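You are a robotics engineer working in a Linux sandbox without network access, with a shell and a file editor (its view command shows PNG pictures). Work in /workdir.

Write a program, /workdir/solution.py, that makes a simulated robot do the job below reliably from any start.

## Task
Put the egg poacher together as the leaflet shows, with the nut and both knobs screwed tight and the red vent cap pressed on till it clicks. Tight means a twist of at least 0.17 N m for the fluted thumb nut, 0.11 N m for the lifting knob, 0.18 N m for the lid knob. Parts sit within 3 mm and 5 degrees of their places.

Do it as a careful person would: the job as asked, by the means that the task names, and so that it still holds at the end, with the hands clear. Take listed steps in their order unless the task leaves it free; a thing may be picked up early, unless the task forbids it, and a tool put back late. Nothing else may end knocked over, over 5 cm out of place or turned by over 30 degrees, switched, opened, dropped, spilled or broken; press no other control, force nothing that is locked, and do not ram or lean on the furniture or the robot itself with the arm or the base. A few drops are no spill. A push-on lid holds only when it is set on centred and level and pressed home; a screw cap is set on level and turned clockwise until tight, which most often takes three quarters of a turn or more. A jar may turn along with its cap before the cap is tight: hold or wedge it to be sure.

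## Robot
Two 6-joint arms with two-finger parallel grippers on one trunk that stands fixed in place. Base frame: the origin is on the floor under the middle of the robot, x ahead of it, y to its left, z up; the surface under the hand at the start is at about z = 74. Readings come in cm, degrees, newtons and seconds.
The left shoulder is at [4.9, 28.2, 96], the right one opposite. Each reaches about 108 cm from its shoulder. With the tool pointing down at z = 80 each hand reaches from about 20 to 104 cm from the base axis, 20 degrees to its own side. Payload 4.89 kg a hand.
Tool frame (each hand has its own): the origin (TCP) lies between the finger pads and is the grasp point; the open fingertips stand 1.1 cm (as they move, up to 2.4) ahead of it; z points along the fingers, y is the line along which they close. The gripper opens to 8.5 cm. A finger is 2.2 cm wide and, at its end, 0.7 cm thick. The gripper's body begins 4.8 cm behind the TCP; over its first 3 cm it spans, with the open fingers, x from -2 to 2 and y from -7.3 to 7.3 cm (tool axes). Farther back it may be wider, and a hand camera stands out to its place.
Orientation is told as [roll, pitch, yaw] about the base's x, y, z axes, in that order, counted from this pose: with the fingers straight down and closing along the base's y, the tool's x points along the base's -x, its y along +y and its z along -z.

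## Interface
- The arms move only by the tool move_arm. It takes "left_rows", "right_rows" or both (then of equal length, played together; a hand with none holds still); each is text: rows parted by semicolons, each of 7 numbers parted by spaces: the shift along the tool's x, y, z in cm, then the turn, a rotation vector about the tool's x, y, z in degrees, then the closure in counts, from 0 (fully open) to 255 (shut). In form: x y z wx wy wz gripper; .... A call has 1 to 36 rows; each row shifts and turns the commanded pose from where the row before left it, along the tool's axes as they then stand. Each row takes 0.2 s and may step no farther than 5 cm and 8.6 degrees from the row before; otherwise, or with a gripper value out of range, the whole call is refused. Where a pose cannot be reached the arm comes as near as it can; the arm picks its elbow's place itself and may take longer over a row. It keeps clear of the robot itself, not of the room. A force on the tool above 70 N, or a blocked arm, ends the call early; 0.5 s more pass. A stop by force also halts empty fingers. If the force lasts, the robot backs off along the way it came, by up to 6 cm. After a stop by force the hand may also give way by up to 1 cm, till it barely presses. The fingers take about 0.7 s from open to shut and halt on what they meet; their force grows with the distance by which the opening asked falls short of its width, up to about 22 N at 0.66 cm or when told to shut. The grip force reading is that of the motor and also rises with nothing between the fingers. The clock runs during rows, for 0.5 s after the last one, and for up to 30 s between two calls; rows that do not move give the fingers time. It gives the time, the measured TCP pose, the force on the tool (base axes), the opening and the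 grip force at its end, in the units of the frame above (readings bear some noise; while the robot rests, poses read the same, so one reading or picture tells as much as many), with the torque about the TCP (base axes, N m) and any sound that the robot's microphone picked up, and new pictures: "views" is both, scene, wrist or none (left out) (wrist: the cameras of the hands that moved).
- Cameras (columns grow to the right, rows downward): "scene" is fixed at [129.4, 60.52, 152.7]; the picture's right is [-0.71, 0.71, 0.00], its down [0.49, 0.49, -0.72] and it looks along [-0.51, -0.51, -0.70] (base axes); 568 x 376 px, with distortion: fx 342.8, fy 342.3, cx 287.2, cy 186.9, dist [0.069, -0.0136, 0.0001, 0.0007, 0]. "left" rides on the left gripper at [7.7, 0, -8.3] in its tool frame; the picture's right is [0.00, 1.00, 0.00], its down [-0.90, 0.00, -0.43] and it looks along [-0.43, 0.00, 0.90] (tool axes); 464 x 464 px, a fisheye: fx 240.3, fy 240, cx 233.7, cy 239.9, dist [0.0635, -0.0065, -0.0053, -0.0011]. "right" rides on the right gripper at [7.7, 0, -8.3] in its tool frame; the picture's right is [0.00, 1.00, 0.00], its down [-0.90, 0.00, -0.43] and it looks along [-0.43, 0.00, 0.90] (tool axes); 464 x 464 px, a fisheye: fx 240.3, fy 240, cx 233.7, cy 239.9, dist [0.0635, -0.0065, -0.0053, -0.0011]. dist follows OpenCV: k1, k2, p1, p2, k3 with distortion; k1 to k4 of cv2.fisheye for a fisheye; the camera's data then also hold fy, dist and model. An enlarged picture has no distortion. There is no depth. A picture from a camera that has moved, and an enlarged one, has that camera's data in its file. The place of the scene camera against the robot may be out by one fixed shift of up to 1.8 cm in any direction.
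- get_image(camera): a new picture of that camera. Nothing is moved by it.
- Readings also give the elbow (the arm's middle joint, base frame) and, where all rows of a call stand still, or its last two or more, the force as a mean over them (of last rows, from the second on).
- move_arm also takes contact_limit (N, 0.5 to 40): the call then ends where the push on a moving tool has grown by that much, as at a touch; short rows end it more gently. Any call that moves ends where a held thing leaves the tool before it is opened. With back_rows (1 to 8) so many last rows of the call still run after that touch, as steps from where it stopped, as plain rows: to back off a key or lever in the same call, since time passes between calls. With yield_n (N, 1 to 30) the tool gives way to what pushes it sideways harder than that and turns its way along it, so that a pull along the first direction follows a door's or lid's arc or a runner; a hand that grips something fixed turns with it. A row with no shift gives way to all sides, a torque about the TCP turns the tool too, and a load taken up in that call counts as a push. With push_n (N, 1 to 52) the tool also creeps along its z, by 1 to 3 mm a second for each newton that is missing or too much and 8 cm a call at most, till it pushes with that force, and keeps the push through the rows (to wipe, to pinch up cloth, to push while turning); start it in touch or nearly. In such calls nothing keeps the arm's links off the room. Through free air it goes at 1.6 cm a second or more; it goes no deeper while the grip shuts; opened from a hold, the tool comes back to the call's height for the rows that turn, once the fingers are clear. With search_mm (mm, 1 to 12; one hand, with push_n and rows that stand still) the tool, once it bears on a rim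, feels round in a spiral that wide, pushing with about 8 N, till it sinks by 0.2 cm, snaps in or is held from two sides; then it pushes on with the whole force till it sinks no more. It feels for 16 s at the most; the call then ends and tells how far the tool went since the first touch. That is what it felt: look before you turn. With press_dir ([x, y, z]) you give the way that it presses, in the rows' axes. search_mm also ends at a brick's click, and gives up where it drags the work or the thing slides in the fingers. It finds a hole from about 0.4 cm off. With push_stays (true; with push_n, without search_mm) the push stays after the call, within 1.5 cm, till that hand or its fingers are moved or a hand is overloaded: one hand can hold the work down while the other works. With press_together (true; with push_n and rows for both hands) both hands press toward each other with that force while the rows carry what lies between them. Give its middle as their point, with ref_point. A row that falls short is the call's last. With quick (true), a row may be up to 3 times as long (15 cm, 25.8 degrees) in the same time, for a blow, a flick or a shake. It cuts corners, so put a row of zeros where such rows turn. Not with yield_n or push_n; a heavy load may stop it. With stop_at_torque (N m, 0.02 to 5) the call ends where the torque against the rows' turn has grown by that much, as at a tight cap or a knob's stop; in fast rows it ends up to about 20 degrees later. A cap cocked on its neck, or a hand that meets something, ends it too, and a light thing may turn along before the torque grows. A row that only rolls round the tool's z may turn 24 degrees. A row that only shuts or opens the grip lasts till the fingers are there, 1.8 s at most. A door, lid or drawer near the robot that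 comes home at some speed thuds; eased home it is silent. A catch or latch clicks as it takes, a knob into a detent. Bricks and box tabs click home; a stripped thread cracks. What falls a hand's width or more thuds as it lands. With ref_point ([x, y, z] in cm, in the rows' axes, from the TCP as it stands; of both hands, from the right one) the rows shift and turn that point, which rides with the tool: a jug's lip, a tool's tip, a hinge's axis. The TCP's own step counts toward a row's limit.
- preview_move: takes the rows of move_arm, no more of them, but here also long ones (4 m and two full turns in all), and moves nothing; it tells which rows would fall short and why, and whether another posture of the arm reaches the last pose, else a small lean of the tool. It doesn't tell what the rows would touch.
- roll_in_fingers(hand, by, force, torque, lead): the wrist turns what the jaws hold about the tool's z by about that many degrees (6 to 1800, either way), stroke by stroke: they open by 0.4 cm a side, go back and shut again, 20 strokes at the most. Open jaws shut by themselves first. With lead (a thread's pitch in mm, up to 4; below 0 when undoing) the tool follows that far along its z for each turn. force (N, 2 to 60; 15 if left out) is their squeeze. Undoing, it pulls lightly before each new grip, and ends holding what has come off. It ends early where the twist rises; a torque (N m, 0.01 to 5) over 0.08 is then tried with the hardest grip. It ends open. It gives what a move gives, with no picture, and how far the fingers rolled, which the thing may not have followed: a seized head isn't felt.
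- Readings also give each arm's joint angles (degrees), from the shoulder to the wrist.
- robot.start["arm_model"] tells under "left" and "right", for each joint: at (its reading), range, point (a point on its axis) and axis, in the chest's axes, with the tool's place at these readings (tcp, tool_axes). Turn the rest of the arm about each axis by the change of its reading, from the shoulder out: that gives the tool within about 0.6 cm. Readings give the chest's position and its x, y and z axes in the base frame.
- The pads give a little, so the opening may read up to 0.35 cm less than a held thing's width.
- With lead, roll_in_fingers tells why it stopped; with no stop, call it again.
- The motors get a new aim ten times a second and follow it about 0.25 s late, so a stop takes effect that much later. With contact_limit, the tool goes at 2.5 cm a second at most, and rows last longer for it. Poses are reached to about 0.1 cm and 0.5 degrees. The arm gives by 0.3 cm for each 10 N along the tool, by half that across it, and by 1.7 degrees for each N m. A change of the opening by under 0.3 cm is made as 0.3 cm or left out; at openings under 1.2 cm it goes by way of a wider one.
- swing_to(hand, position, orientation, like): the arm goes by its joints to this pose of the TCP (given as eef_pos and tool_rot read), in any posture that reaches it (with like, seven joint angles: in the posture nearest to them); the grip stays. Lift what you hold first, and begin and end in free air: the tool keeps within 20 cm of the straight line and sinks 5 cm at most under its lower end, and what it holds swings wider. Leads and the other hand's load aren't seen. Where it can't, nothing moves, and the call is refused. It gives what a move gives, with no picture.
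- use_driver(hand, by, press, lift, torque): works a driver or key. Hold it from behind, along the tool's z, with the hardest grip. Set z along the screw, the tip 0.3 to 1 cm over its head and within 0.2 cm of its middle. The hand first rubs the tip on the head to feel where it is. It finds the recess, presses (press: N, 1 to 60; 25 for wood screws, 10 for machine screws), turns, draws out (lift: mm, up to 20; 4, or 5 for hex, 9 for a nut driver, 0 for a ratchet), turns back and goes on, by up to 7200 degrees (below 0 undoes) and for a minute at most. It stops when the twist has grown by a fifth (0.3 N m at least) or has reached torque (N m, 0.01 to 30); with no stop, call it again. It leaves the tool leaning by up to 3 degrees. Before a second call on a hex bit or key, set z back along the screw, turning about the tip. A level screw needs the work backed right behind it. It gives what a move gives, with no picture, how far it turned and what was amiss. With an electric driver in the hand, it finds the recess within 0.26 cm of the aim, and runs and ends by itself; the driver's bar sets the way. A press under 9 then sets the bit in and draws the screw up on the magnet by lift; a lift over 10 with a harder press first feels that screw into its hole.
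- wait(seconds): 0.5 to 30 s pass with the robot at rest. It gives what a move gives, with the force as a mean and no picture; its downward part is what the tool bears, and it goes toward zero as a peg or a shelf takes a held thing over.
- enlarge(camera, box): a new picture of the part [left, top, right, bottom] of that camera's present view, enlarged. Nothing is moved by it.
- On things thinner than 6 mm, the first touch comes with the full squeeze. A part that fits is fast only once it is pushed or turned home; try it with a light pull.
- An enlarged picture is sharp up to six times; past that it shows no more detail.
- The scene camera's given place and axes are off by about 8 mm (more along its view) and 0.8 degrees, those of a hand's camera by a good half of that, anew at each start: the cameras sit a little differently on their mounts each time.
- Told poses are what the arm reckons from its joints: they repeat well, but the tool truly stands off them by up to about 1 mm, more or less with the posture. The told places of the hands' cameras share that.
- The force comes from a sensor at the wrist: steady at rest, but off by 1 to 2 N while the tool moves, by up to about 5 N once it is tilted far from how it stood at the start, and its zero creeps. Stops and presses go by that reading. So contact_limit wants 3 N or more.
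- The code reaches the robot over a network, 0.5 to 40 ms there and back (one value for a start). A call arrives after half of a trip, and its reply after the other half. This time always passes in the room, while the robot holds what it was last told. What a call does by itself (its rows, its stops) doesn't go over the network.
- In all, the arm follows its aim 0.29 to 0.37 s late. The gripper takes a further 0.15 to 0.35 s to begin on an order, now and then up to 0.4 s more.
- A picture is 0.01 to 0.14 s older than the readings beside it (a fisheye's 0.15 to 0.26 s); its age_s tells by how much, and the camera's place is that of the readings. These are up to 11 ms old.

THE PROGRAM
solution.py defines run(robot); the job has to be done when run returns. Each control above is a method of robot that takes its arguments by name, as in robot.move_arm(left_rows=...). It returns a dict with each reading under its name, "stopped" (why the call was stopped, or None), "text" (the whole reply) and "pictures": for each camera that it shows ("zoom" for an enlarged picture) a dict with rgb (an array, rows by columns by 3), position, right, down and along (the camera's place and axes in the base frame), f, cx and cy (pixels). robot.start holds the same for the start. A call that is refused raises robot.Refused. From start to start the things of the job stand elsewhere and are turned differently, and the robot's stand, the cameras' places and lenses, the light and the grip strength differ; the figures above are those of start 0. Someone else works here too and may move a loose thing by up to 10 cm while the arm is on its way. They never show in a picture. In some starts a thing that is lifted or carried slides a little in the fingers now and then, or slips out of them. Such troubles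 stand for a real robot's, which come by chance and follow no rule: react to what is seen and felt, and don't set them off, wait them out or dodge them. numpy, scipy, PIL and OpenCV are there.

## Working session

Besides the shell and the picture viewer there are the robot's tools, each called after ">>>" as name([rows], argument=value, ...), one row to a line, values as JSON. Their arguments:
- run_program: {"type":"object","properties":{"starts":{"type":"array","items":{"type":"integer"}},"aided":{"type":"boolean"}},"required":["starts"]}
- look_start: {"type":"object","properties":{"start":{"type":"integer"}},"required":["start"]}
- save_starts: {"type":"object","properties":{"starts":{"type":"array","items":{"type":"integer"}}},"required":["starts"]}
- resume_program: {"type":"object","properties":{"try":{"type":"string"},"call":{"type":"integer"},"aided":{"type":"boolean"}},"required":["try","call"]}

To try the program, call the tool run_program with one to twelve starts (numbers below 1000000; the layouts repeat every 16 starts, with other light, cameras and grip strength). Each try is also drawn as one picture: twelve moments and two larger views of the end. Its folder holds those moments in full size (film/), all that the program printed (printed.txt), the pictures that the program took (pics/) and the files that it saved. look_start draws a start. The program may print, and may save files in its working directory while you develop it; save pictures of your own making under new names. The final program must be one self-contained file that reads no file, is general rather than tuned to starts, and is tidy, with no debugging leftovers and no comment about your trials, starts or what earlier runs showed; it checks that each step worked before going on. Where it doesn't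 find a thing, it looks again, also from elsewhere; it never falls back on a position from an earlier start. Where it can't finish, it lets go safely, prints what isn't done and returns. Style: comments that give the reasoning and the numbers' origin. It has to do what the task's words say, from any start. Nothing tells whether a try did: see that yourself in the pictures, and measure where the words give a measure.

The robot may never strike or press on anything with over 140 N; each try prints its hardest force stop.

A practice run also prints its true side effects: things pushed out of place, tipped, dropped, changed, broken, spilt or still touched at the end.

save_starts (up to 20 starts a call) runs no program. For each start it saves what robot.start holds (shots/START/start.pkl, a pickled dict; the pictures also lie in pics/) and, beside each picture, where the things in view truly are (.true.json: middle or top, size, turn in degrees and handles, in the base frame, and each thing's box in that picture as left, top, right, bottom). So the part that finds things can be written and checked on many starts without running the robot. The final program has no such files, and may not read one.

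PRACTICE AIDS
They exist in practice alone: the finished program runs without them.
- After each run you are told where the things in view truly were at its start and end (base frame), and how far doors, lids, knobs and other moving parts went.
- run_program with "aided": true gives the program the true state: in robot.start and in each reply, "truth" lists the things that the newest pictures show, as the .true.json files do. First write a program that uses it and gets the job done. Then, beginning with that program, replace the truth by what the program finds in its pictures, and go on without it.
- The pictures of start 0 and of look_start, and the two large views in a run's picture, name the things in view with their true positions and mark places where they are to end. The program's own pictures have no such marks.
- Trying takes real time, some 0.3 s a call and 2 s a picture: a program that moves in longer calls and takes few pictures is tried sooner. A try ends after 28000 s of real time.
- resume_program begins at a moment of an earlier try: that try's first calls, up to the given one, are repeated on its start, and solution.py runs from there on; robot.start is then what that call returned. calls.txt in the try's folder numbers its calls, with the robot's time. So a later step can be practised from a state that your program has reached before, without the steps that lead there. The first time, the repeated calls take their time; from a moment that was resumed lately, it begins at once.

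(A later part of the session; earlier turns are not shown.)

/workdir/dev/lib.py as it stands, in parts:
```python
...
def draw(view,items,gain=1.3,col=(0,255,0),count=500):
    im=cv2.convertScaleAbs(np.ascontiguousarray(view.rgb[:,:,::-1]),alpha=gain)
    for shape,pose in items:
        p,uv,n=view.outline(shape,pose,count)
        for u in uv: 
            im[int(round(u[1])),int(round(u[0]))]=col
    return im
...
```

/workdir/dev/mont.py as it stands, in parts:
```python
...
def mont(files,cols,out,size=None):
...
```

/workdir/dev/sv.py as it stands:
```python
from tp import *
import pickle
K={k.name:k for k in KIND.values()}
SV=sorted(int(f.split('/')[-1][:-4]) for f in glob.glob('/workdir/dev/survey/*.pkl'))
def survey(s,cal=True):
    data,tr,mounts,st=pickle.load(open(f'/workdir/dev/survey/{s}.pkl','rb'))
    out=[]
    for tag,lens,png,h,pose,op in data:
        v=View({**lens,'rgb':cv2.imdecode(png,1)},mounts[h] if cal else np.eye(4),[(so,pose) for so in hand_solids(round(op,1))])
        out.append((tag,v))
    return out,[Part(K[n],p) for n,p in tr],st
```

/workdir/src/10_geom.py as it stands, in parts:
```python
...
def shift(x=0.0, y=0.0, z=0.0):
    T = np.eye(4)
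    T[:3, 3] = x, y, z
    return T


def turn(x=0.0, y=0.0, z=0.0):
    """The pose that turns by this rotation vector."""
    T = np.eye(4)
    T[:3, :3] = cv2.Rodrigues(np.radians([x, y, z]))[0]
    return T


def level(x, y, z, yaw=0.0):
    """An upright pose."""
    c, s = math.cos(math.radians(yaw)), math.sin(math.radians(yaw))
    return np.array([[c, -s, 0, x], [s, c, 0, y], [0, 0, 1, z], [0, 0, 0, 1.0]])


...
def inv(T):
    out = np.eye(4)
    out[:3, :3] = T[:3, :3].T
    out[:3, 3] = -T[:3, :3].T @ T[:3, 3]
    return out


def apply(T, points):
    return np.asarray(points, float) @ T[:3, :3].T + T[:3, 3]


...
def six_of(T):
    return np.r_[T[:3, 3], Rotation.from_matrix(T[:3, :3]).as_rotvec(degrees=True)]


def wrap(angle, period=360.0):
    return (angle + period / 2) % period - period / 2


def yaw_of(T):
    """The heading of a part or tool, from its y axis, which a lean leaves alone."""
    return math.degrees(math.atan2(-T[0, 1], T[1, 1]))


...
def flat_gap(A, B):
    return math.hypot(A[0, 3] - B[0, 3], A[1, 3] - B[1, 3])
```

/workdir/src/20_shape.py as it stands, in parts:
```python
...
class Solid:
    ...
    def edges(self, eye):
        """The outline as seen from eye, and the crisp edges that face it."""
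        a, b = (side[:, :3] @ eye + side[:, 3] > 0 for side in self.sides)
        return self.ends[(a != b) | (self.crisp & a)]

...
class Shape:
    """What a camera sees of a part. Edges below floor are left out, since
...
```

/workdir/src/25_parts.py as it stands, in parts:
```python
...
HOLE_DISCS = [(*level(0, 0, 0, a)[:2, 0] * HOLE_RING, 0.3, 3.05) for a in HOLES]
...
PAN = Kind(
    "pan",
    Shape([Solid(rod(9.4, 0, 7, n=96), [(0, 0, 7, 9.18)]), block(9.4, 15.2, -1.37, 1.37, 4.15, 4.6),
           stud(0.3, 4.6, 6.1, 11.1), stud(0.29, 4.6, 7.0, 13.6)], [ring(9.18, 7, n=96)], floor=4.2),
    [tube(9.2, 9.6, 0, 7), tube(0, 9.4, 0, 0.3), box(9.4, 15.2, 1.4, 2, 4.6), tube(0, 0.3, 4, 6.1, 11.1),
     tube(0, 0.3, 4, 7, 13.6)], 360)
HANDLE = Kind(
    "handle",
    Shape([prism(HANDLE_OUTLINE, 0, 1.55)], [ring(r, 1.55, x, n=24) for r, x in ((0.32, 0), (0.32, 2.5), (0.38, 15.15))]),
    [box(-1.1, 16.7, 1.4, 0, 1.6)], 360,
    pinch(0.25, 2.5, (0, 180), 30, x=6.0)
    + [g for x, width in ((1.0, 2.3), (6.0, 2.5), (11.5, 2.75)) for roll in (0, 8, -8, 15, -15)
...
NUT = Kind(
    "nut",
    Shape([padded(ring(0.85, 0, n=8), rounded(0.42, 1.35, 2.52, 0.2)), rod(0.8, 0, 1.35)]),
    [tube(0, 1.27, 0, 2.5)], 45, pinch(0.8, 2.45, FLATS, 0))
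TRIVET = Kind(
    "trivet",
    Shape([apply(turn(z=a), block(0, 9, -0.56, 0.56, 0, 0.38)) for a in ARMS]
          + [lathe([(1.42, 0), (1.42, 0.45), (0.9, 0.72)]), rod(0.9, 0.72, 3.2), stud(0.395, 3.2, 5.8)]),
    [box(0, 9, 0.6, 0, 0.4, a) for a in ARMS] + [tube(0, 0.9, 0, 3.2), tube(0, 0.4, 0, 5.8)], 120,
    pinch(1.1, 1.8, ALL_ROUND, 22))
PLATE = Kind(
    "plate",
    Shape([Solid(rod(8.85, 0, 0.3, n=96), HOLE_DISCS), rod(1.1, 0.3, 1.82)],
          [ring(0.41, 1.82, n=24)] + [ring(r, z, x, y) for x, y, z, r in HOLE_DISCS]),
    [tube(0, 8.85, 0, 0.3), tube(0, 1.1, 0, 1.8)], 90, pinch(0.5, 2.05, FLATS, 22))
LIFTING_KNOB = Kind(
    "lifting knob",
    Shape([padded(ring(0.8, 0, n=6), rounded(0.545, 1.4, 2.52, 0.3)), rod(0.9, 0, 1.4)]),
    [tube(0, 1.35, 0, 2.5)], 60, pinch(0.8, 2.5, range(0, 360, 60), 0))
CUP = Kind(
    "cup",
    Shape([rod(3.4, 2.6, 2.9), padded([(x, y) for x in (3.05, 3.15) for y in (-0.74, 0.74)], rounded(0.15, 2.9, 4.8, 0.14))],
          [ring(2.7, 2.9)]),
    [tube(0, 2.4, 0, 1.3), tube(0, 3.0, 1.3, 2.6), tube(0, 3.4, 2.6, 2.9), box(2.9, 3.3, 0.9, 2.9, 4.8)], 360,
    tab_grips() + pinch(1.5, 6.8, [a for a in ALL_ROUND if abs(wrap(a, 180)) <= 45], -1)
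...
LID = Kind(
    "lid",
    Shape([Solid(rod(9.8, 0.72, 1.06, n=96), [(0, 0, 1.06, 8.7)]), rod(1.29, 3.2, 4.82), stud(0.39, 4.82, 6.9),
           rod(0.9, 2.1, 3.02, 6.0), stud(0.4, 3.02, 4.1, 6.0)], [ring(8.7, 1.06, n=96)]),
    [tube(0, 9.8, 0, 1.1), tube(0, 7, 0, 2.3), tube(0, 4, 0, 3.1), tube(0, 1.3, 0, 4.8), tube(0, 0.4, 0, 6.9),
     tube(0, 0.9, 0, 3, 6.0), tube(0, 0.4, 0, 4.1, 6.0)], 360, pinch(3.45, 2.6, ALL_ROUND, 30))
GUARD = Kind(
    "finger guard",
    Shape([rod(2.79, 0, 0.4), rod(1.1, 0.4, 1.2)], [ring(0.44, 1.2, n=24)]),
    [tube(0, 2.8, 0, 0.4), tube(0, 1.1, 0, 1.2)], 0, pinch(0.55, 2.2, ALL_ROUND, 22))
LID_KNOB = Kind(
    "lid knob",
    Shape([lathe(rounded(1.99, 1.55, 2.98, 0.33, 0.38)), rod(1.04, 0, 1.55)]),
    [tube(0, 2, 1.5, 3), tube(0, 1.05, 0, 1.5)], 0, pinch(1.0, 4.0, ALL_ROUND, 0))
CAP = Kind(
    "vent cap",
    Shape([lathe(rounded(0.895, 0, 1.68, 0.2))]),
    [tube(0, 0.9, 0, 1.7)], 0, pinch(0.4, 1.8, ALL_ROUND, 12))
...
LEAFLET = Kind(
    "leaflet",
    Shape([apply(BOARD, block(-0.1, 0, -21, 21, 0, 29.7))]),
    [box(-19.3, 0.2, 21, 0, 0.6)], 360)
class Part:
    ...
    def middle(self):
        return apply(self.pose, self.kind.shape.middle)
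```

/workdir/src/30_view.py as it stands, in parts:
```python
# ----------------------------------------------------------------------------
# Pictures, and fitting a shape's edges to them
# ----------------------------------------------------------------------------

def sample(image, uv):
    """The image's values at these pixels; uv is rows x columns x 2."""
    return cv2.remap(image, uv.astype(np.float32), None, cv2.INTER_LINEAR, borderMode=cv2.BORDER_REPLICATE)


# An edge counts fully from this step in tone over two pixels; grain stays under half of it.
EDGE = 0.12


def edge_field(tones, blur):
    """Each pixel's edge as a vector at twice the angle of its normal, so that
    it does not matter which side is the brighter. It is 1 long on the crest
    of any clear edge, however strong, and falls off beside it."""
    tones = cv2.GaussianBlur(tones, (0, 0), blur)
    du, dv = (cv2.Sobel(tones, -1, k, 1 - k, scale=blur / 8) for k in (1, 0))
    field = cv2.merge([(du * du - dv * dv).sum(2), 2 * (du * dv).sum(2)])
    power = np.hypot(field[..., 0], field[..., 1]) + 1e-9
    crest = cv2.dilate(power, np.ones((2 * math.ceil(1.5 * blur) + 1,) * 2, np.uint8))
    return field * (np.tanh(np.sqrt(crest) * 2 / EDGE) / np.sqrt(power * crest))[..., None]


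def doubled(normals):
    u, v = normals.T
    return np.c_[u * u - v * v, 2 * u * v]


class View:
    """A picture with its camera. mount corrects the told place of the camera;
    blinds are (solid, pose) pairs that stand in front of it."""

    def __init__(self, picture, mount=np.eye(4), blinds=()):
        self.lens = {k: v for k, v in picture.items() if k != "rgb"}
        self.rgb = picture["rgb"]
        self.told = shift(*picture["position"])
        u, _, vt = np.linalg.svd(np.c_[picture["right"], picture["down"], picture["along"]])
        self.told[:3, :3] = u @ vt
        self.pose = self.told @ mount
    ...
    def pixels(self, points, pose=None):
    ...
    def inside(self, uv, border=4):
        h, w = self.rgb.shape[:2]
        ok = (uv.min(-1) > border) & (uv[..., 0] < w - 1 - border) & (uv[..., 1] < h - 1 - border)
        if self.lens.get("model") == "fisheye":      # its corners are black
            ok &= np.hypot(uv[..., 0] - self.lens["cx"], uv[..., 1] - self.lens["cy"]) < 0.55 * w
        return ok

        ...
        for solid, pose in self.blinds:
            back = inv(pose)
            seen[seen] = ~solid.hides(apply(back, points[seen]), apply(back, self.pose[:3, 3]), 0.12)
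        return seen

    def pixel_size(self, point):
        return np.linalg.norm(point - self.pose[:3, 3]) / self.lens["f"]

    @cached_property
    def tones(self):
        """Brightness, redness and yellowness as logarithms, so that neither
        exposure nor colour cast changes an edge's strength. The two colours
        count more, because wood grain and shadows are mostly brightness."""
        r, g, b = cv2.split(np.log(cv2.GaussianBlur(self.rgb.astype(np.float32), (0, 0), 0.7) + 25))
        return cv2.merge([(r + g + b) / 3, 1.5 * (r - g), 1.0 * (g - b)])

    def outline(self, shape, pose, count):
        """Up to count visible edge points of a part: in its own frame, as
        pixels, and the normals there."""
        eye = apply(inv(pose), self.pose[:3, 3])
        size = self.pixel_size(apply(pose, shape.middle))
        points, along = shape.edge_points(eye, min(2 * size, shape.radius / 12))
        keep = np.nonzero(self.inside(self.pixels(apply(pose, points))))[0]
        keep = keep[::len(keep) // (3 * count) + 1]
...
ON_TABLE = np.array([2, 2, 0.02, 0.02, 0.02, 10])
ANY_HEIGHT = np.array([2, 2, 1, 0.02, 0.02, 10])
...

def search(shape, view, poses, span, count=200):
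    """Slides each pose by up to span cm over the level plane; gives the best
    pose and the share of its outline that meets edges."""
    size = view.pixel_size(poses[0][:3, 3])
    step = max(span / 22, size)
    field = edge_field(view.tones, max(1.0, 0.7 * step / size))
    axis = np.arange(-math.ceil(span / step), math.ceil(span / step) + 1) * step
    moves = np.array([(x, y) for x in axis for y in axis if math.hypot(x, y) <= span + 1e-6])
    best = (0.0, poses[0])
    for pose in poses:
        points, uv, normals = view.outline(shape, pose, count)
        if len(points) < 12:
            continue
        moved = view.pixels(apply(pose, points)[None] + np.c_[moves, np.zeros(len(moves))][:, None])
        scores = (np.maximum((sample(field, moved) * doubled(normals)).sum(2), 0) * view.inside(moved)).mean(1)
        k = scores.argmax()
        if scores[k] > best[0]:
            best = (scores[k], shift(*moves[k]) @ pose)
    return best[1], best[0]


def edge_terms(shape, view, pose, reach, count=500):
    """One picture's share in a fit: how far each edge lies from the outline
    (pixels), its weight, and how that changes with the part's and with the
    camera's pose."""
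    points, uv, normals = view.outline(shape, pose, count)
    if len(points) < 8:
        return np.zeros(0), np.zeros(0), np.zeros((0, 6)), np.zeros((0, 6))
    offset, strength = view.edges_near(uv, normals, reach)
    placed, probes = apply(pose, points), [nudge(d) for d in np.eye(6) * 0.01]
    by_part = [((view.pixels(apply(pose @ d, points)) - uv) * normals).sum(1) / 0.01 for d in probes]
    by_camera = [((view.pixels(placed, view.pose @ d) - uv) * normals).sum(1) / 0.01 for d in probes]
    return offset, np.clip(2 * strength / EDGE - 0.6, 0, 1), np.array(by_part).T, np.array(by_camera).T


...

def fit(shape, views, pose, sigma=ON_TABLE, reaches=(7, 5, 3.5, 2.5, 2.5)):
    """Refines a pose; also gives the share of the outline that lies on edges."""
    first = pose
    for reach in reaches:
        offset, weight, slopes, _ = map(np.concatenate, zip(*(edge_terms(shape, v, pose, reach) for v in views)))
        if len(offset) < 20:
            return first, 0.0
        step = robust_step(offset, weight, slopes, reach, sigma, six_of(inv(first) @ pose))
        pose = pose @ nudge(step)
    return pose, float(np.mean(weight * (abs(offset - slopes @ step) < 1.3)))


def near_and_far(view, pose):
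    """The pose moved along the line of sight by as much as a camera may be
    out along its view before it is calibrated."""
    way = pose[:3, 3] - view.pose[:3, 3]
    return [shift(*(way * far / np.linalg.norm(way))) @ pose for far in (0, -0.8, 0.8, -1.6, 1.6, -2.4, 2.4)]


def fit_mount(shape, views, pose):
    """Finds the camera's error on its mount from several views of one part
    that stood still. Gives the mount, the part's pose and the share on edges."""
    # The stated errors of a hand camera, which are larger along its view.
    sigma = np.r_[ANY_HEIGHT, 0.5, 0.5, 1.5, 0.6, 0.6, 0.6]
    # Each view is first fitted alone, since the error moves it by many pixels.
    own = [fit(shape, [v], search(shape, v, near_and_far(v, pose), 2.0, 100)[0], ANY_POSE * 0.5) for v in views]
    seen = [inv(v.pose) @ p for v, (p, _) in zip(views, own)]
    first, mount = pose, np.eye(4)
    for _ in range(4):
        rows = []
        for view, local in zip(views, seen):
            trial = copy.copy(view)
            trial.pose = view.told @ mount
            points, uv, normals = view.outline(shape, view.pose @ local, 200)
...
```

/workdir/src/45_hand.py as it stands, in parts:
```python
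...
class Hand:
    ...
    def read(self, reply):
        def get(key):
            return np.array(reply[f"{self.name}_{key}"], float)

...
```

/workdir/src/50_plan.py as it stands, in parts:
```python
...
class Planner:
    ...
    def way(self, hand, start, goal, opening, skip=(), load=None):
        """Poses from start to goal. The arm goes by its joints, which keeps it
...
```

View /workdir/pics/m.png

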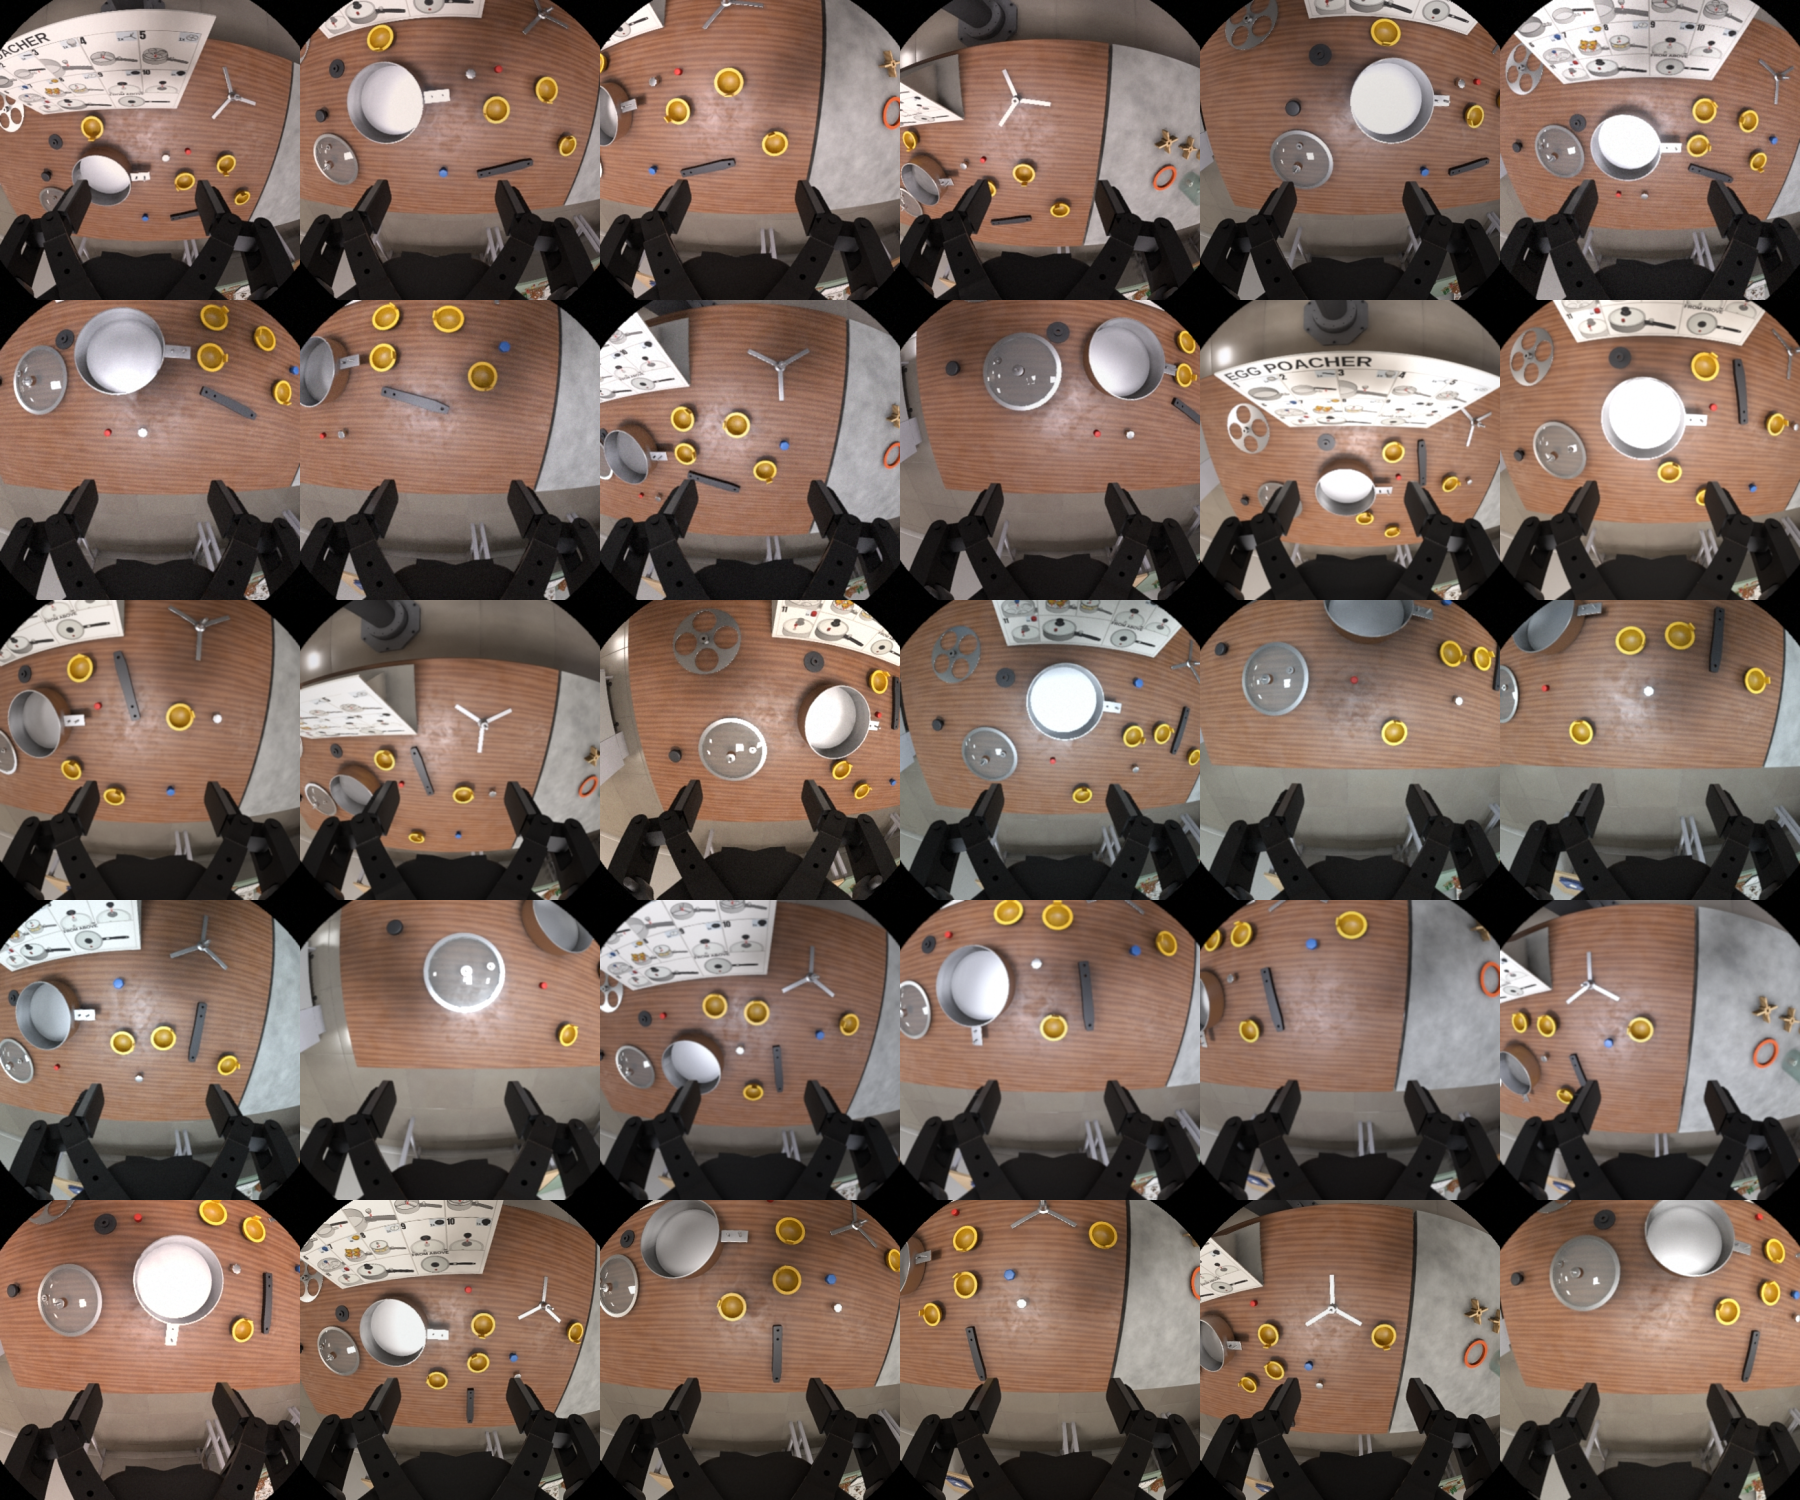

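```bash
cd /workdir && python3 - <<'E'
s=open('src/30_view.py').read()
a=s.index('def search(');b=s.index('def edge_terms(')
s=s[:a]+'''def search(shape, views, poses, span, grain, count=160):
    """Slides each pose by up to span cm over the level plane, in steps of
    grain; gives the pose whose outline best meets the pictures' edges."""
    axis = np.arange(-math.ceil(span / grain), math.ceil(span / grain) + 1) * grain
    moves = np.array([(x, y, 0) for x in axis for y in axis if math.hypot(x, y) <= span + grain / 2])
    scores, seen = np.zeros((len(poses), len(moves))), np.full((len(poses), 1), count / 10)
    for view in views:
        field = edge_field(view.tones, max(1.0, 0.7 * grain / view.pixel_size(apply(poses[0], shape.middle))))
        for k, pose in enumerate(poses):
            points, _, normals = view.outline(shape, pose, count)
            if len(points):
                moved = view.pixels(apply(pose, points)[None] + moves[:, None])
                scores[k] += (np.maximum((sample(field, moved) * doubled(normals)).sum(2), 0) * view.inside(moved)).sum(1)
                seen[k] += len(points)
    k, move = np.unravel_index((scores / seen).argmax(), scores.shape)
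    return shift(*moves[move]) @ poses[k]


'''+s[b:]
s=s.replace("search(shape, v, near_and_far(v, pose), 2.0, 100)[0]","search(shape, [v], near_and_far(v, pose), 2.0, 0.1)")
s=s.replace("reaches=(7, 5, 3.5, 2.5, 2.5)","reaches=(8, 5, 3.5, 2.5, 2.5)")
open('src/30_view.py','w').write(s)

open('src/35_find.py','w').write('''# ----------------------------------------------------------------------------
# Finding parts: first by colour and size from above, then by their edges
# ----------------------------------------------------------------------------

# Redness and yellowness against those of the wooden table, as View.tones measures them.
HUES = {"table": (0, 0), "grey": (-0.31, -0.12), "yellow": (-0.12, 0.37), "blue": (-0.74, -0.45), "red": (0.82, -0.09)}
HUE_OF = {CUP: "yellow", LIFTING_KNOB: "blue", CAP: "red"}
CELL = 0.3               # cm; the side of a square of the map from above
WIDEST_LOOK = 48         # degrees from straight down; farther out the parts' sides hide their tops

Sighting = namedtuple("Sighting", "score kind pose")


def about_middle(kind, angle):
    """The turn of a part on the spot: about its axis, or the handle's middle."""
    x = kind.shape.middle[0] if kind is HANDLE else 0
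    return level(x, 0, 0, angle) @ shift(-x)


@lru_cache(maxsize=None)
def stencils(kind):
    """A part's widest level from above: its height, and for each turn that
    matters the turn, the cells that the part covers and a band around them."""
    top = kind.shape.solids[0].corners[:, 2].max()
    solids = [s for s in kind.shape.solids if abs(s.corners[:, 2].max() - top) < 0.1]
    half = math.ceil((kind.shape.radius + 2) / CELL)
    angles = {HANDLE: range(0, 180, 6), TRIVET: range(0, 120, 6), PLATE: range(0, 90, 10)}.get(kind, [0])
    result = []
    for angle in angles:
        pose = shift(-kind.shape.middle[0] * (kind is HANDLE)) @ about_middle(kind, angle)
        cover = np.zeros((2 * half + 1,) * 2, np.uint8)
        for solid in solids:
            corners = np.rint(apply(pose, solid.corners)[:, :2] / CELL * 0.97).astype(np.int32) + half
            cv2.fillConvexPoly(cover, cv2.convexHull(corners), 1)
        for x, y, _, radius in HOLE_DISCS * (kind is PLATE):
            cv2.circle(cover, np.rint(apply(pose, (x, y, 0))[:2] / CELL).astype(int) + half, round(radius / CELL), 0, -1)
        away = cv2.distanceTransform(1 - cover, cv2.DIST_L2, 3) * CELL
        band = (away > 0.5) & (away < 1.4)
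        result.append((pose, (cover / cover.sum()).astype(np.float32), (band / band.sum()).astype(np.float32)))
    return top, result


class HueMap:
    """A picture's colours, sorted into the known hues and redrawn from above."""

    def __init__(self, view, table):
        self.view, self.table = view, table
        self.free = np.ones(view.rgb.shape[:2], np.float32)
        for solid, pose in view.blinds:
            corners = view.pixels(apply(pose, solid.corners)).astype(np.int32)
            cv2.fillConvexPoly(self.free, cv2.convexHull(corners), 0)
        reach = (view.pose[2, 3] - table) * math.tan(math.radians(WIDEST_LOOK))
        self.xs, self.ys = (np.arange(c - reach, c + reach, CELL) for c in view.pose[:2, 3])
        colours, valid = self.colours(0)
        # The table is the reddest of the large things in view.
        colours = colours[valid]
        self.wood = np.median(colours[colours[:, 0] > np.percentile(colours[:, 0], 35)], 0)

    def colours(self, height):
        points = np.stack([*np.meshgrid(self.xs, self.ys), np.full((len(self.ys), len(self.xs)), self.table + height)], -1)
        uv = self.view.pixels(points)
        return sample(self.view.tones, uv)[..., 1:], self.view.inside(uv) & (sample(self.free, uv) > 0.9)

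    def hues(self, height):
        """For each hue, the cells of the level at this height that show it."""
        colours, valid = self.colours(height)
        nearest = np.argmin([np.linalg.norm(colours - self.wood - hue, axis=2) for hue in HUES.values()], 0)
        return {name: ((nearest == k) & valid).astype(np.float32) for k, name in enumerate(HUES)}

    def sightings(self, kind, count):
        """The likeliest places of a part: its own hue, with table all round it."""
        height, turns = stencils(kind)
        hues = self.hues(height)
        scores = np.array([cv2.filter2D(hues[HUE_OF.get(kind, "grey")], -1, cover, borderType=cv2.BORDER_CONSTANT)
                           * cv2.filter2D(hues["table"], -1, band, borderType=cv2.BORDER_CONSTANT) for _, cover, band in turns])
        best, found = scores.max(0), []
        for _ in range(count):
            row, col = np.unravel_index(best.argmax(), best.shape)
            pose = shift(self.xs[col], self.ys[row], self.table) @ turns[scores[:, row, col].argmax()][0]
            found.append(Sighting(float(best[row, col]), kind, pose))
            cv2.circle(best, (int(col), int(row)), round(1.5 * kind.shape.radius / CELL), 0, -1)
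        return found


def locate(kind, views, pose, span, sweep=0.0, sigma=ON_TABLE):
    """Fits a part that lies within span cm and sweep degrees of pose."""
    shape = kind.shape
    grain = max(span / 14, shape.radius / 45)
    # Long or three-armed things meet no edge until their turn is nearly right.
    turns = np.arange(-12, 13, 3) if sweep and kind in (HANDLE, TRIVET, PLATE) else [0]
    pose = search(shape, views, [pose @ about_middle(kind, a) for a in turns], span, grain)
    if sweep and kind.period:
        half = min(sweep, kind.period / 2)
        turns = np.linspace(-half, half, math.ceil(half / 1.5) + 1)
        pose = search(shape, views, [pose @ about_middle(kind, a) for a in turns], 1.5 * grain, shape.radius / 40)
    if sweep >= 180 and kind is HANDLE:     # only its holes tell its two ends apart
        return max((fit(shape, views, pose @ about_middle(kind, a), sigma) for a in (0, 180)), key=lambda result: result[1])
    return fit(shape, views, pose, sigma)


def find_leaflet(views, table):
    """The leaflet stands between the arms and faces away from the robot."""
    poses = [level(x, y, table, yaw) for x in range(30, 85, 12) for y in range(-24, 37, 12) for yaw in (-6, 0, 6)]
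    pose = search(LEAFLET.shape, views, poses, 9, 1.0, 60)
    return search(LEAFLET.shape, views, [pose @ turn(z=a) for a in range(-6, 7)], 2, 0.4)


''')
E
cat > dev/s2.py <<'E'
from sv import *
import time
KS=[PAN,LID,PLATE,TRIVET,HANDLE,CUP,GUARD,LID_KNOB,NUT,LIFTING_KNOB,CAP]
TR={k:[] for k in KS};FA={k:[] for k in KS}
for s in SV:
    vs,parts,st=survey(s,False);raw=[v for t,v in vs if t=='raw'];t0=time.time()
    best={p:(0,9) for p in parts if p.kind in TR};fa={k:(0,'') for k in KS}
    for v in raw:
        m=HueMap(v,74.)
        for k in KS:
            for g in m.sightings(k,5 if k is CUP else 2):
                c=apply(g.pose,k.shape.middle*(k is HANDLE));d,p=min(((np.linalg.norm((apply(p.pose,p.kind.shape.middle*(p.kind is HANDLE))-c)[:2]),p) for p in parts),key=lambda x:x[0])
                if d<2.5 and p.kind is k: best[p]=max(best[p],(g.score,d))
                elif d>p.kind.shape.radius+1: fa[k]=max(fa[k],(g.score,str(c[:2].round())))
    for p,b in best.items(): TR[p.kind].append(b)
    for k in KS: FA[k].append(fa[k])
    t1=time.time();L=find_leaflet(raw,74.);lt=[p for p in parts if p.kind is LEAFLET][0].pose
    print(s,f'{t1-t0:.1f}s {time.time()-t1:.1f}s',six_of(inv(lt)@L).round(1)[[0,1,5]])
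for k in KS: print(f'{k.name:13} true',np.sort(np.array(TR[k])[:,0])[:4].round(2),'maxerr',np.array(TR[k])[:,1].max().round(1),'false',[(round(a,2),b) for a,b in sorted(FA[k])[-2:]])
E
python3 dev/s2.py
```

```text
16 4.8s 1.2s [-20.3  42.8  -1. ]
17 4.7s 1.3s [ 0.1  0.2 -0. ]
18 4.8s 1.3s [ 0.7 -0.1 -0. ]
19 4.7s 1.2s [-18.7  47.    0. ]
20 4.9s 1.3s [0.1 0.3 0. ]
21 4.8s 1.4s [ 0.3 -0.4  0. ]
22 6.1s 1.7s [-0.1  0.3  0. ]
23 6.4s 1.8s [-0.1  0.   0. ]
24 6.5s 1.6s [ 0.5 -0.2 -1. ]
25 6.5s 1.5s [-0.3  0.   1. ]
26 4.9s 1.3s [-0.1 -1.   0. ]
27 4.8s 1.2s [-0.5  0.1 -0. ]
29 4.7s 1.3s [-0.1  0.6  1. ]
31 4.8s 1.4s [-0.2  0.   1. ]
pan           true [0.7  0.75 0.78 0.79] maxerr 1.1 false [(0.62, '[ 46. -23.]'), (0.62, '[ 51. -19.]')]
lid           true [0.75 0.75 0.76 0.8 ] maxerr 1.0 false [(0.52, '[46. 15.]'), (0.57, '[54. 13.]')]
plate         true [0.83 0.91 0.93 0.94] maxerr 1.2 false [(0.39, '[55. -5.]'), (0.44, '[ 64. -34.]')]
trivet        true [0.83 0.84 0.87 0.87] maxerr 1.2 false [(0.49, '[ 50. -40.]'), (0.52, '[84. 10.]')]
handle        true [0.91 0.92 0.92 0.93] maxerr 1.4 false [(0.59, '[ 66. -38.]'), (0.62, '[ 80. -37.]')]
cup           true [0.85 0.85 0.89 0.9 ] maxerr 1.5 false [(0.25, '[99. 49.]'), (0.29, '[61. -1.]')]
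finger guard  true [0.9  0.91 0.95 0.98] maxerr 1.0 false [(0.73, '[80. 88.]'), (0.79, '[85. 84.]')]
lid knob      true [0.85 0.86 0.87 0.88] maxerr 1.3 false [(0.94, '[ 70. -24.]'), (0.99, '[ 70. -26.]')]
nut           true [0.88 0.91 0.91 0.92] maxerr 1.3 false [(0.79, '[81. 20.]'), (0.8, '[83.  1.]')]
lifting knob  true [0.75 0.76 0.77 0.77] maxerr 1.3 false [(0.24, '[82. 31.]'), (0.41, '[83. 36.]')]
vent cap      true [0.83 0.89 0.89 0.91] maxerr 1.7 false [(0.49, '[96. -6.]'), (0.62, '[87. 87.]')]
```

```bash
cd /workdir && python3 - <<'E'
s=open('src/30_view.py').read()
s=s.replace('''    scores, seen = np.zeros((len(poses), len(moves))), np.full((len(poses), 1), count / 10)
''','''    scores = np.zeros((len(poses), len(moves)))
''')
s=s.replace('''                scores[k] += (np.maximum((sample(field, moved) * doubled(normals)).sum(2), 0) * view.inside(moved)).sum(1)
                seen[k] += len(points)
    k, move = np.unravel_index((scores / seen).argmax(), scores.shape)''','''                met = np.maximum((sample(field, moved) * doubled(normals)).sum(2), 0) - 0.1
                scores[k] += (met * view.inside(moved)).sum(1) / max(len(points), count / 2)
    k, move = np.unravel_index(scores.argmax(), scores.shape)''')
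open('src/30_view.py','w').write(s)
s=open('src/35_find.py').read()
s=s.replace('''def find_leaflet(''','''def identify(kind, view, pose):
    """Fits a sighting in a picture whose camera may be uncalibrated."""
    pose = search(kind.shape, [view], near_and_far(view, pose), 1.5, max(0.1, kind.shape.radius / 45), 80)
    return locate(kind, [view], pose, 0.8, 180, ANY_HEIGHT)


def find_leaflet(''')
open('src/35_find.py','w').write(s)
E
cat > dev/s3.py <<'E'
from sv import *
import time
KS=[PAN,LID,PLATE,TRIVET,HANDLE,CUP,GUARD,LID_KNOB,NUT,LIFTING_KNOB,CAP]
CONF={PAN:[LID],LID:[PAN,PLATE],PLATE:[LID,TRIVET],GUARD:[LID_KNOB,NUT],LID_KNOB:[GUARD,NUT],NUT:[LID_KNOB]}
TR={k:[] for k in KS};FA={k:[] for k in KS};rng=np.random.default_rng(0);ims=[]
for s in SV:
    vs,parts,st=survey(s,False);raw=[v for t,v in vs if t=='raw'];cal=survey(s)[0];t0=time.time()
    L=find_leaflet(raw,74.);lt=[p for p in parts if p.kind is LEAFLET][0].pose;t1=time.time()
    for (i,v),(_,vc) in zip(vs,cal):
        if i=='raw': continue
        p=parts[i];k=p.kind
        g=shift(*rng.normal(0,.15,2))@p.pose@about_middle(k,rng.uniform(-4,4)+(180*rng.integers(2) if k is HANDLE else 0) if k in(HANDLE,TRIVET,PLATE) else rng.uniform(0,360))
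        q,sh=identify(k,v,g)
        q2=vc.pose@inv(v.pose)@q;way=q2[:3,3]-vc.pose[:3,3];q2=level(*(q2[:3,3]+way*(74-q2[2,3])/way[2]),yaw_of(q2))
        q2,sh2=locate(k,[vc],q2,0.8,10)
        e=(sh,sh2,flat_gap(q2,p.pose),abs(wrap(yaw_of(q2)-yaw_of(p.pose),k.period)) if k.period else 0);TR[k].append(e)
        if e[0]<.5 or e[1]<.5 or e[2]>.5 or e[3]>8:
            im=draw(vc,[(k.shape,q2)],1.0);cv2.putText(im,f'{s} '+' '.join(f'{x:.2f}' for x in e),(5,25),0,0.8,(0,255,255),2);ims.append(im)
        for k2 in CONF.get(k,[]): FA[k2].append((round(identify(k2,v,p.pose)[1],2),k.name))
    print(s,f'{t1-t0:.1f}s {time.time()-t1:.1f}s',six_of(inv(lt)@L).round(1)[[0,1,5]],end='; ')
print()
for k in KS: T=np.array(TR[k]);print(f'{k.name:13}',len(T),np.sort(T[:,0])[:4].round(2),np.sort(T[:,1])[:3].round(2),'err',np.sort(T[:,2])[-2:].round(2),np.sort(T[:,3])[-3:].round(1),'false',sorted(FA[k])[-2:])
mont(ims[:20],5,'/workdir/pics/m.png',340)
E
python3 dev/s3.py
```

```text
16 1.3s 3.6s [-0.1 -0.6  0. ]; 17 1.3s 3.9s [ 0.  -0.2 -0. ]; 18 1.3s 4.0s [ 0.7 -0.1 -0. ]; 19 1.3s 4.0s [-0.1 -0.4  0. ]; 20 1.3s 3.8s [0.1 0.3 1. ]; 21 1.3s 3.9s [ 0.3 -0.4  0. ]; 22 1.3s 4.0s [-0.1  0.3  0. ]; 23 1.3s 3.9s [-0.1  0.   0. ]; 24 1.2s 3.7s [0.5 0.6 0. ]; 25 1.3s 4.1s [-0.3  0.   1. ]; 26 1.3s 3.8s [-0.1 -0.6 -1. ]; 27 1.2s 3.8s [-0.5  0.5 -0. ]; 29 1.2s 3.8s [-0.1  0.6  1. ]; 31 1.2s 3.9s [-0.2  0.   1. ]; 
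pan           14 [0.59 0.6  0.63 0.68] [0.5  0.58 0.66] err [0.32 0.32] [154.4 176.6 178. ] false [(0.53, 'lid'), (0.6, 'lid')]
lid           13 [0.67 0.78 0.81 0.81] [0.51 0.78 0.81] err [0.17 0.23] [133.1 153.2 165.2] false [(0.44, 'plate'), (0.46, 'pan')]
plate         14 [0.94 0.96 0.96 0.96] [0.94 0.95 0.96] err [0.11 0.29] [0.1 0.3 0.5] false [(0.41, 'lid'), (0.44, 'lid')]
trivet        14 [0.72 0.91 0.91 0.94] [0.83 0.84 0.9 ] err [0.22 0.25] [0.4 0.4 0.5] false [(0.18, 'plate'), (0.21, 'plate')]
handle        14 [0.87 0.89 0.91 0.91] [0.86 0.88 0.88] err [0.24 0.25] [0.3 0.5 0.8] false []
cup           56 [0.85 0.86 0.86 0.87] [0.74 0.83 0.84] err [0.23 0.24] [  4.   58.2 107. ] false []
finger guard  14 [0.78 0.81 0.86 0.86] [0.78 0.81 0.85] err [0.17 0.22] [0. 0. 0.] false [(0.22, 'lid knob'), (0.22, 'lid knob')]
lid knob      14 [0.84 0.87 0.89 0.91] [0.76 0.82 0.87] err [0.14 0.15] [0. 0. 0.] false [(0.34, 'finger guard'), (0.34, 'finger guard')]
nut           14 [0.7  0.7  0.74 0.74] [0.51 0.52 0.59] err [0.22 0.35] [ 2.9  4.1 12.7] false [(0.52, 'finger guard'), (0.56, 'finger guard')]
lifting knob  14 [0.49 0.55 0.67 0.73] [0.6  0.77 0.84] err [0.27 0.3 ] [ 1.   1.2 13.1] false []
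vent cap      14 [0.97 0.99 1.   1.  ] [0.9  0.92 0.94] err [0.21 0.21] [0. 0. 0.] false []
```

View /workdir/pics/m.png

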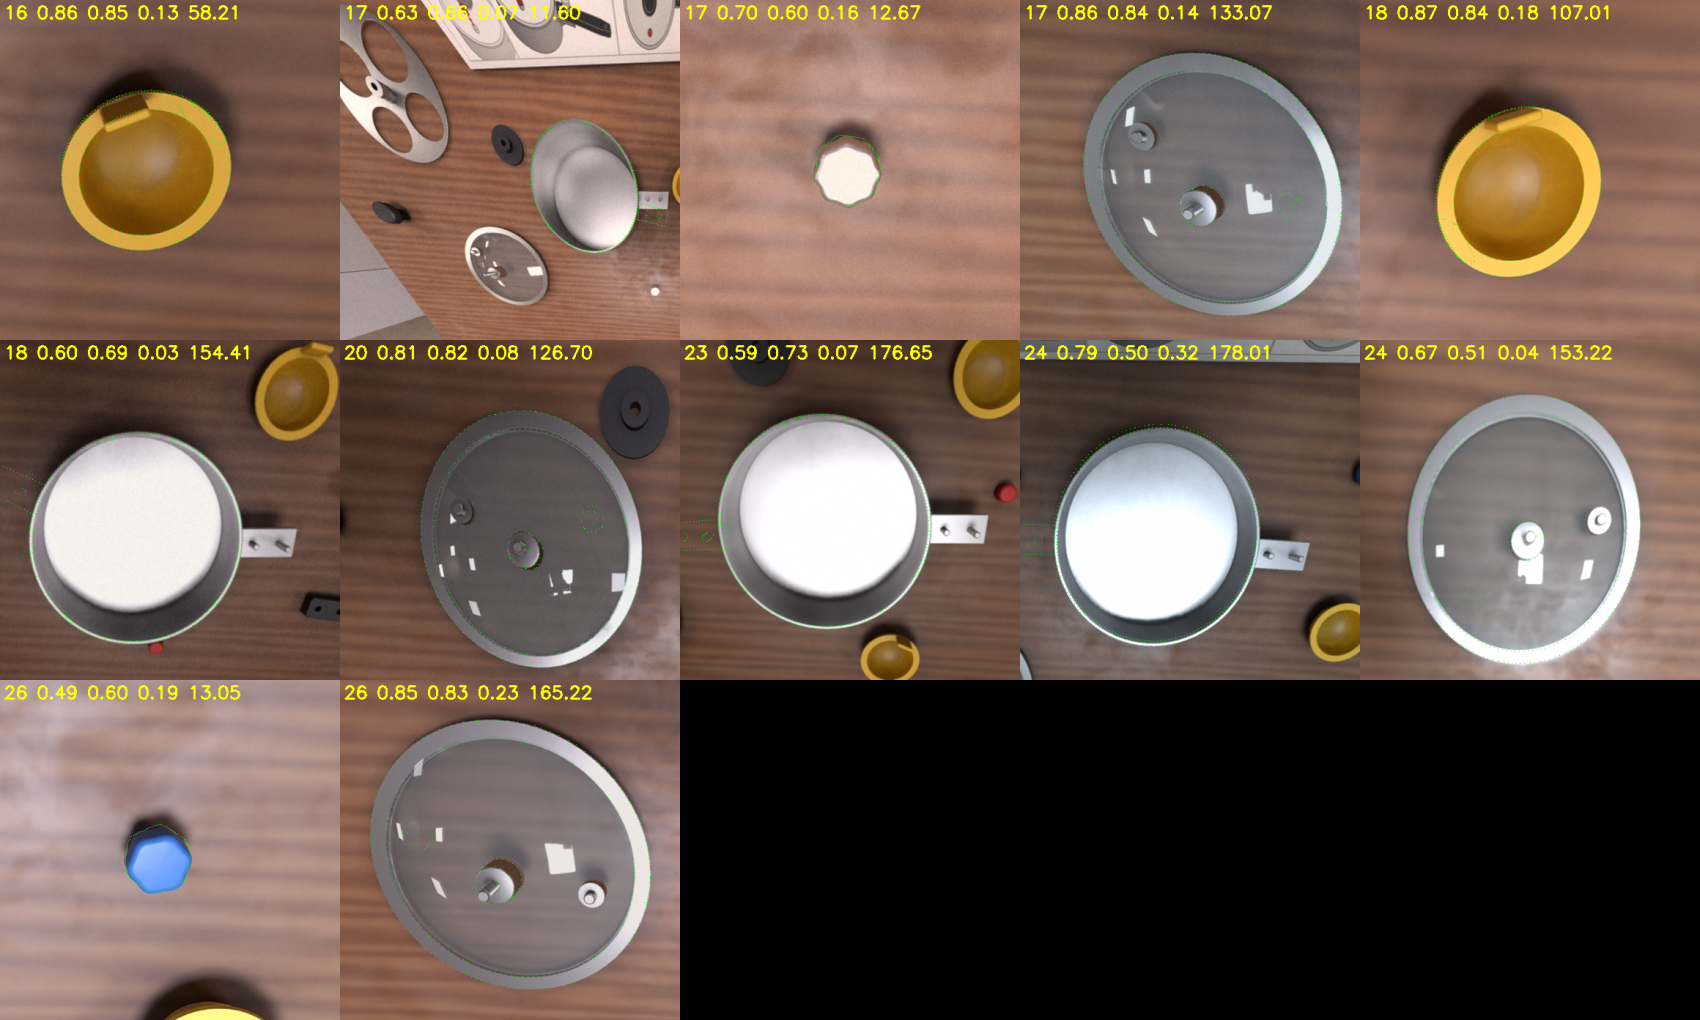

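```bash
cd /workdir && python3 - <<'E'
s=open('src/30_view.py').read()
s=s.replace("np.tanh(np.sqrt(crest) * 2 / EDGE)","np.tanh(crest * (2 / EDGE) ** 2)")
open('src/30_view.py','w').write(s)
s=open('src/25_parts.py').read()
s=s.replace('''    @cached_property
    def balls(self):''','''    @cached_property
    def marks(self):
        """What shows how the part is turned: the pieces off its axis, if it has any."""
        solids = [s for s in self.shape.solids if math.hypot(*s.middle[:2]) > 1]
        return Shape(solids, floor=self.shape.floor) if solids else self.shape

    @cached_property
    def balls(self):''')
open('src/25_parts.py','w').write(s)
s=open('src/35_find.py').read()
a=s.index("    if sweep and kind.period:");b=s.index("def identify")
s=s[:a]+'''    pose, share = fit(shape, views, pose, sigma)
    if not (sweep and kind.period):
        return pose, share
    if kind is HANDLE:      # only its holes tell its two ends apart
        turned = [pose @ about_middle(kind, 180)] * (sweep >= 180)
    else:
        half = min(sweep, kind.period / 2)
        turns = [pose @ turn(z=a) for a in np.linspace(-half, half, math.ceil(half) + 1)]
        turned = [search(kind.marks, views, turns, shape.radius / 35, shape.radius / 70, 80)]
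    return max([(pose, share)] + [fit(shape, views, p, sigma) for p in turned], key=lambda result: result[1])


'''+s[b:]
open('src/35_find.py','w').write(s)
E
sed -i 's/locate(k,\[vc\],q2,0.8,10)/locate(k,[vc],q2,0.8,180)/' dev/s3.py; python3 dev/s3.py
```

```text
16 1.3s 5.8s [-0.1 -0.6  0. ]; 17 1.7s 6.6s [ 0.  -0.2 -0. ]; 18 1.8s 6.7s [ 0.7 -0.1 -0. ]; 19 1.7s 6.5s [-0.1 -0.4  0. ]; 20 1.6s 6.3s [0.1 0.3 1. ]; 21 1.8s 6.9s [ 0.3 -0.4  0. ]; 22 1.7s 6.8s [-0.1  0.3  0. ]; 23 1.8s 6.9s [-0.1  0.   0. ]; 24 1.6s 6.7s [0.5 0.6 0. ]; 25 1.8s 6.9s [-0.3  0.   1. ]; 26 1.7s 6.8s [-0.1 -0.6 -1. ]; 27 1.8s 6.8s [-0.5  0.5 -0. ]; 29 1.6s 6.1s [-0.1  0.6  1. ]; 31 1.6s 6.1s [-0.2  0.   1. ]; 
pan           14 [0.66 0.67 0.67 0.68] [0.71 0.72 0.74] err [0.2  0.26] [0.4 0.5 0.5] false [(0.53, 'lid'), (0.53, 'lid')]
lid           13 [0.72 0.79 0.81 0.83] [0.59 0.81 0.83] err [0.17 0.22] [0.5 0.6 0.7] false [(0.43, 'plate'), (0.46, 'pan')]
plate         14 [0.94 0.96 0.96 0.96] [0.95 0.96 0.96] err [0.11 0.29] [0.1 0.3 0.5] false [(0.41, 'lid'), (0.44, 'lid')]
trivet        14 [0.72 0.91 0.93 0.94] [0.83 0.85 0.9 ] err [0.22 0.25] [0.4 0.4 0.5] false [(0.19, 'plate'), (0.19, 'plate')]
handle        14 [0.87 0.88 0.91 0.91] [0.87 0.88 0.88] err [0.24 0.25] [0.3 0.5 0.8] false []
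cup           56 [0.82 0.85 0.86 0.88] [0.75 0.83 0.85] err [0.23 0.23] [ 0.9 75.1 81.2] false []
finger guard  14 [0.78 0.81 0.86 0.86] [0.78 0.81 0.85] err [0.17 0.22] [0. 0. 0.] false [(0.22, 'lid knob'), (0.23, 'lid knob')]
lid knob      14 [0.7  0.84 0.87 0.89] [0.76 0.82 0.87] err [0.14 0.15] [0. 0. 0.] false [(0.34, 'finger guard'), (0.35, 'finger guard')]
nut           14 [0.71 0.74 0.75 0.76] [0.51 0.52 0.59] err [0.22 0.35] [ 2.8  4.4 12.6] false [(0.46, 'finger guard'), (0.46, 'finger guard')]
lifting knob  14 [0.47 0.66 0.71 0.73] [0.79 0.84 0.88] err [0.27 0.3 ] [0.8 0.9 1.2] false []
vent cap      14 [0.97 0.99 1.   1.  ] [0.9  0.92 0.94] err [0.21 0.21] [0. 0. 0.] false []
```

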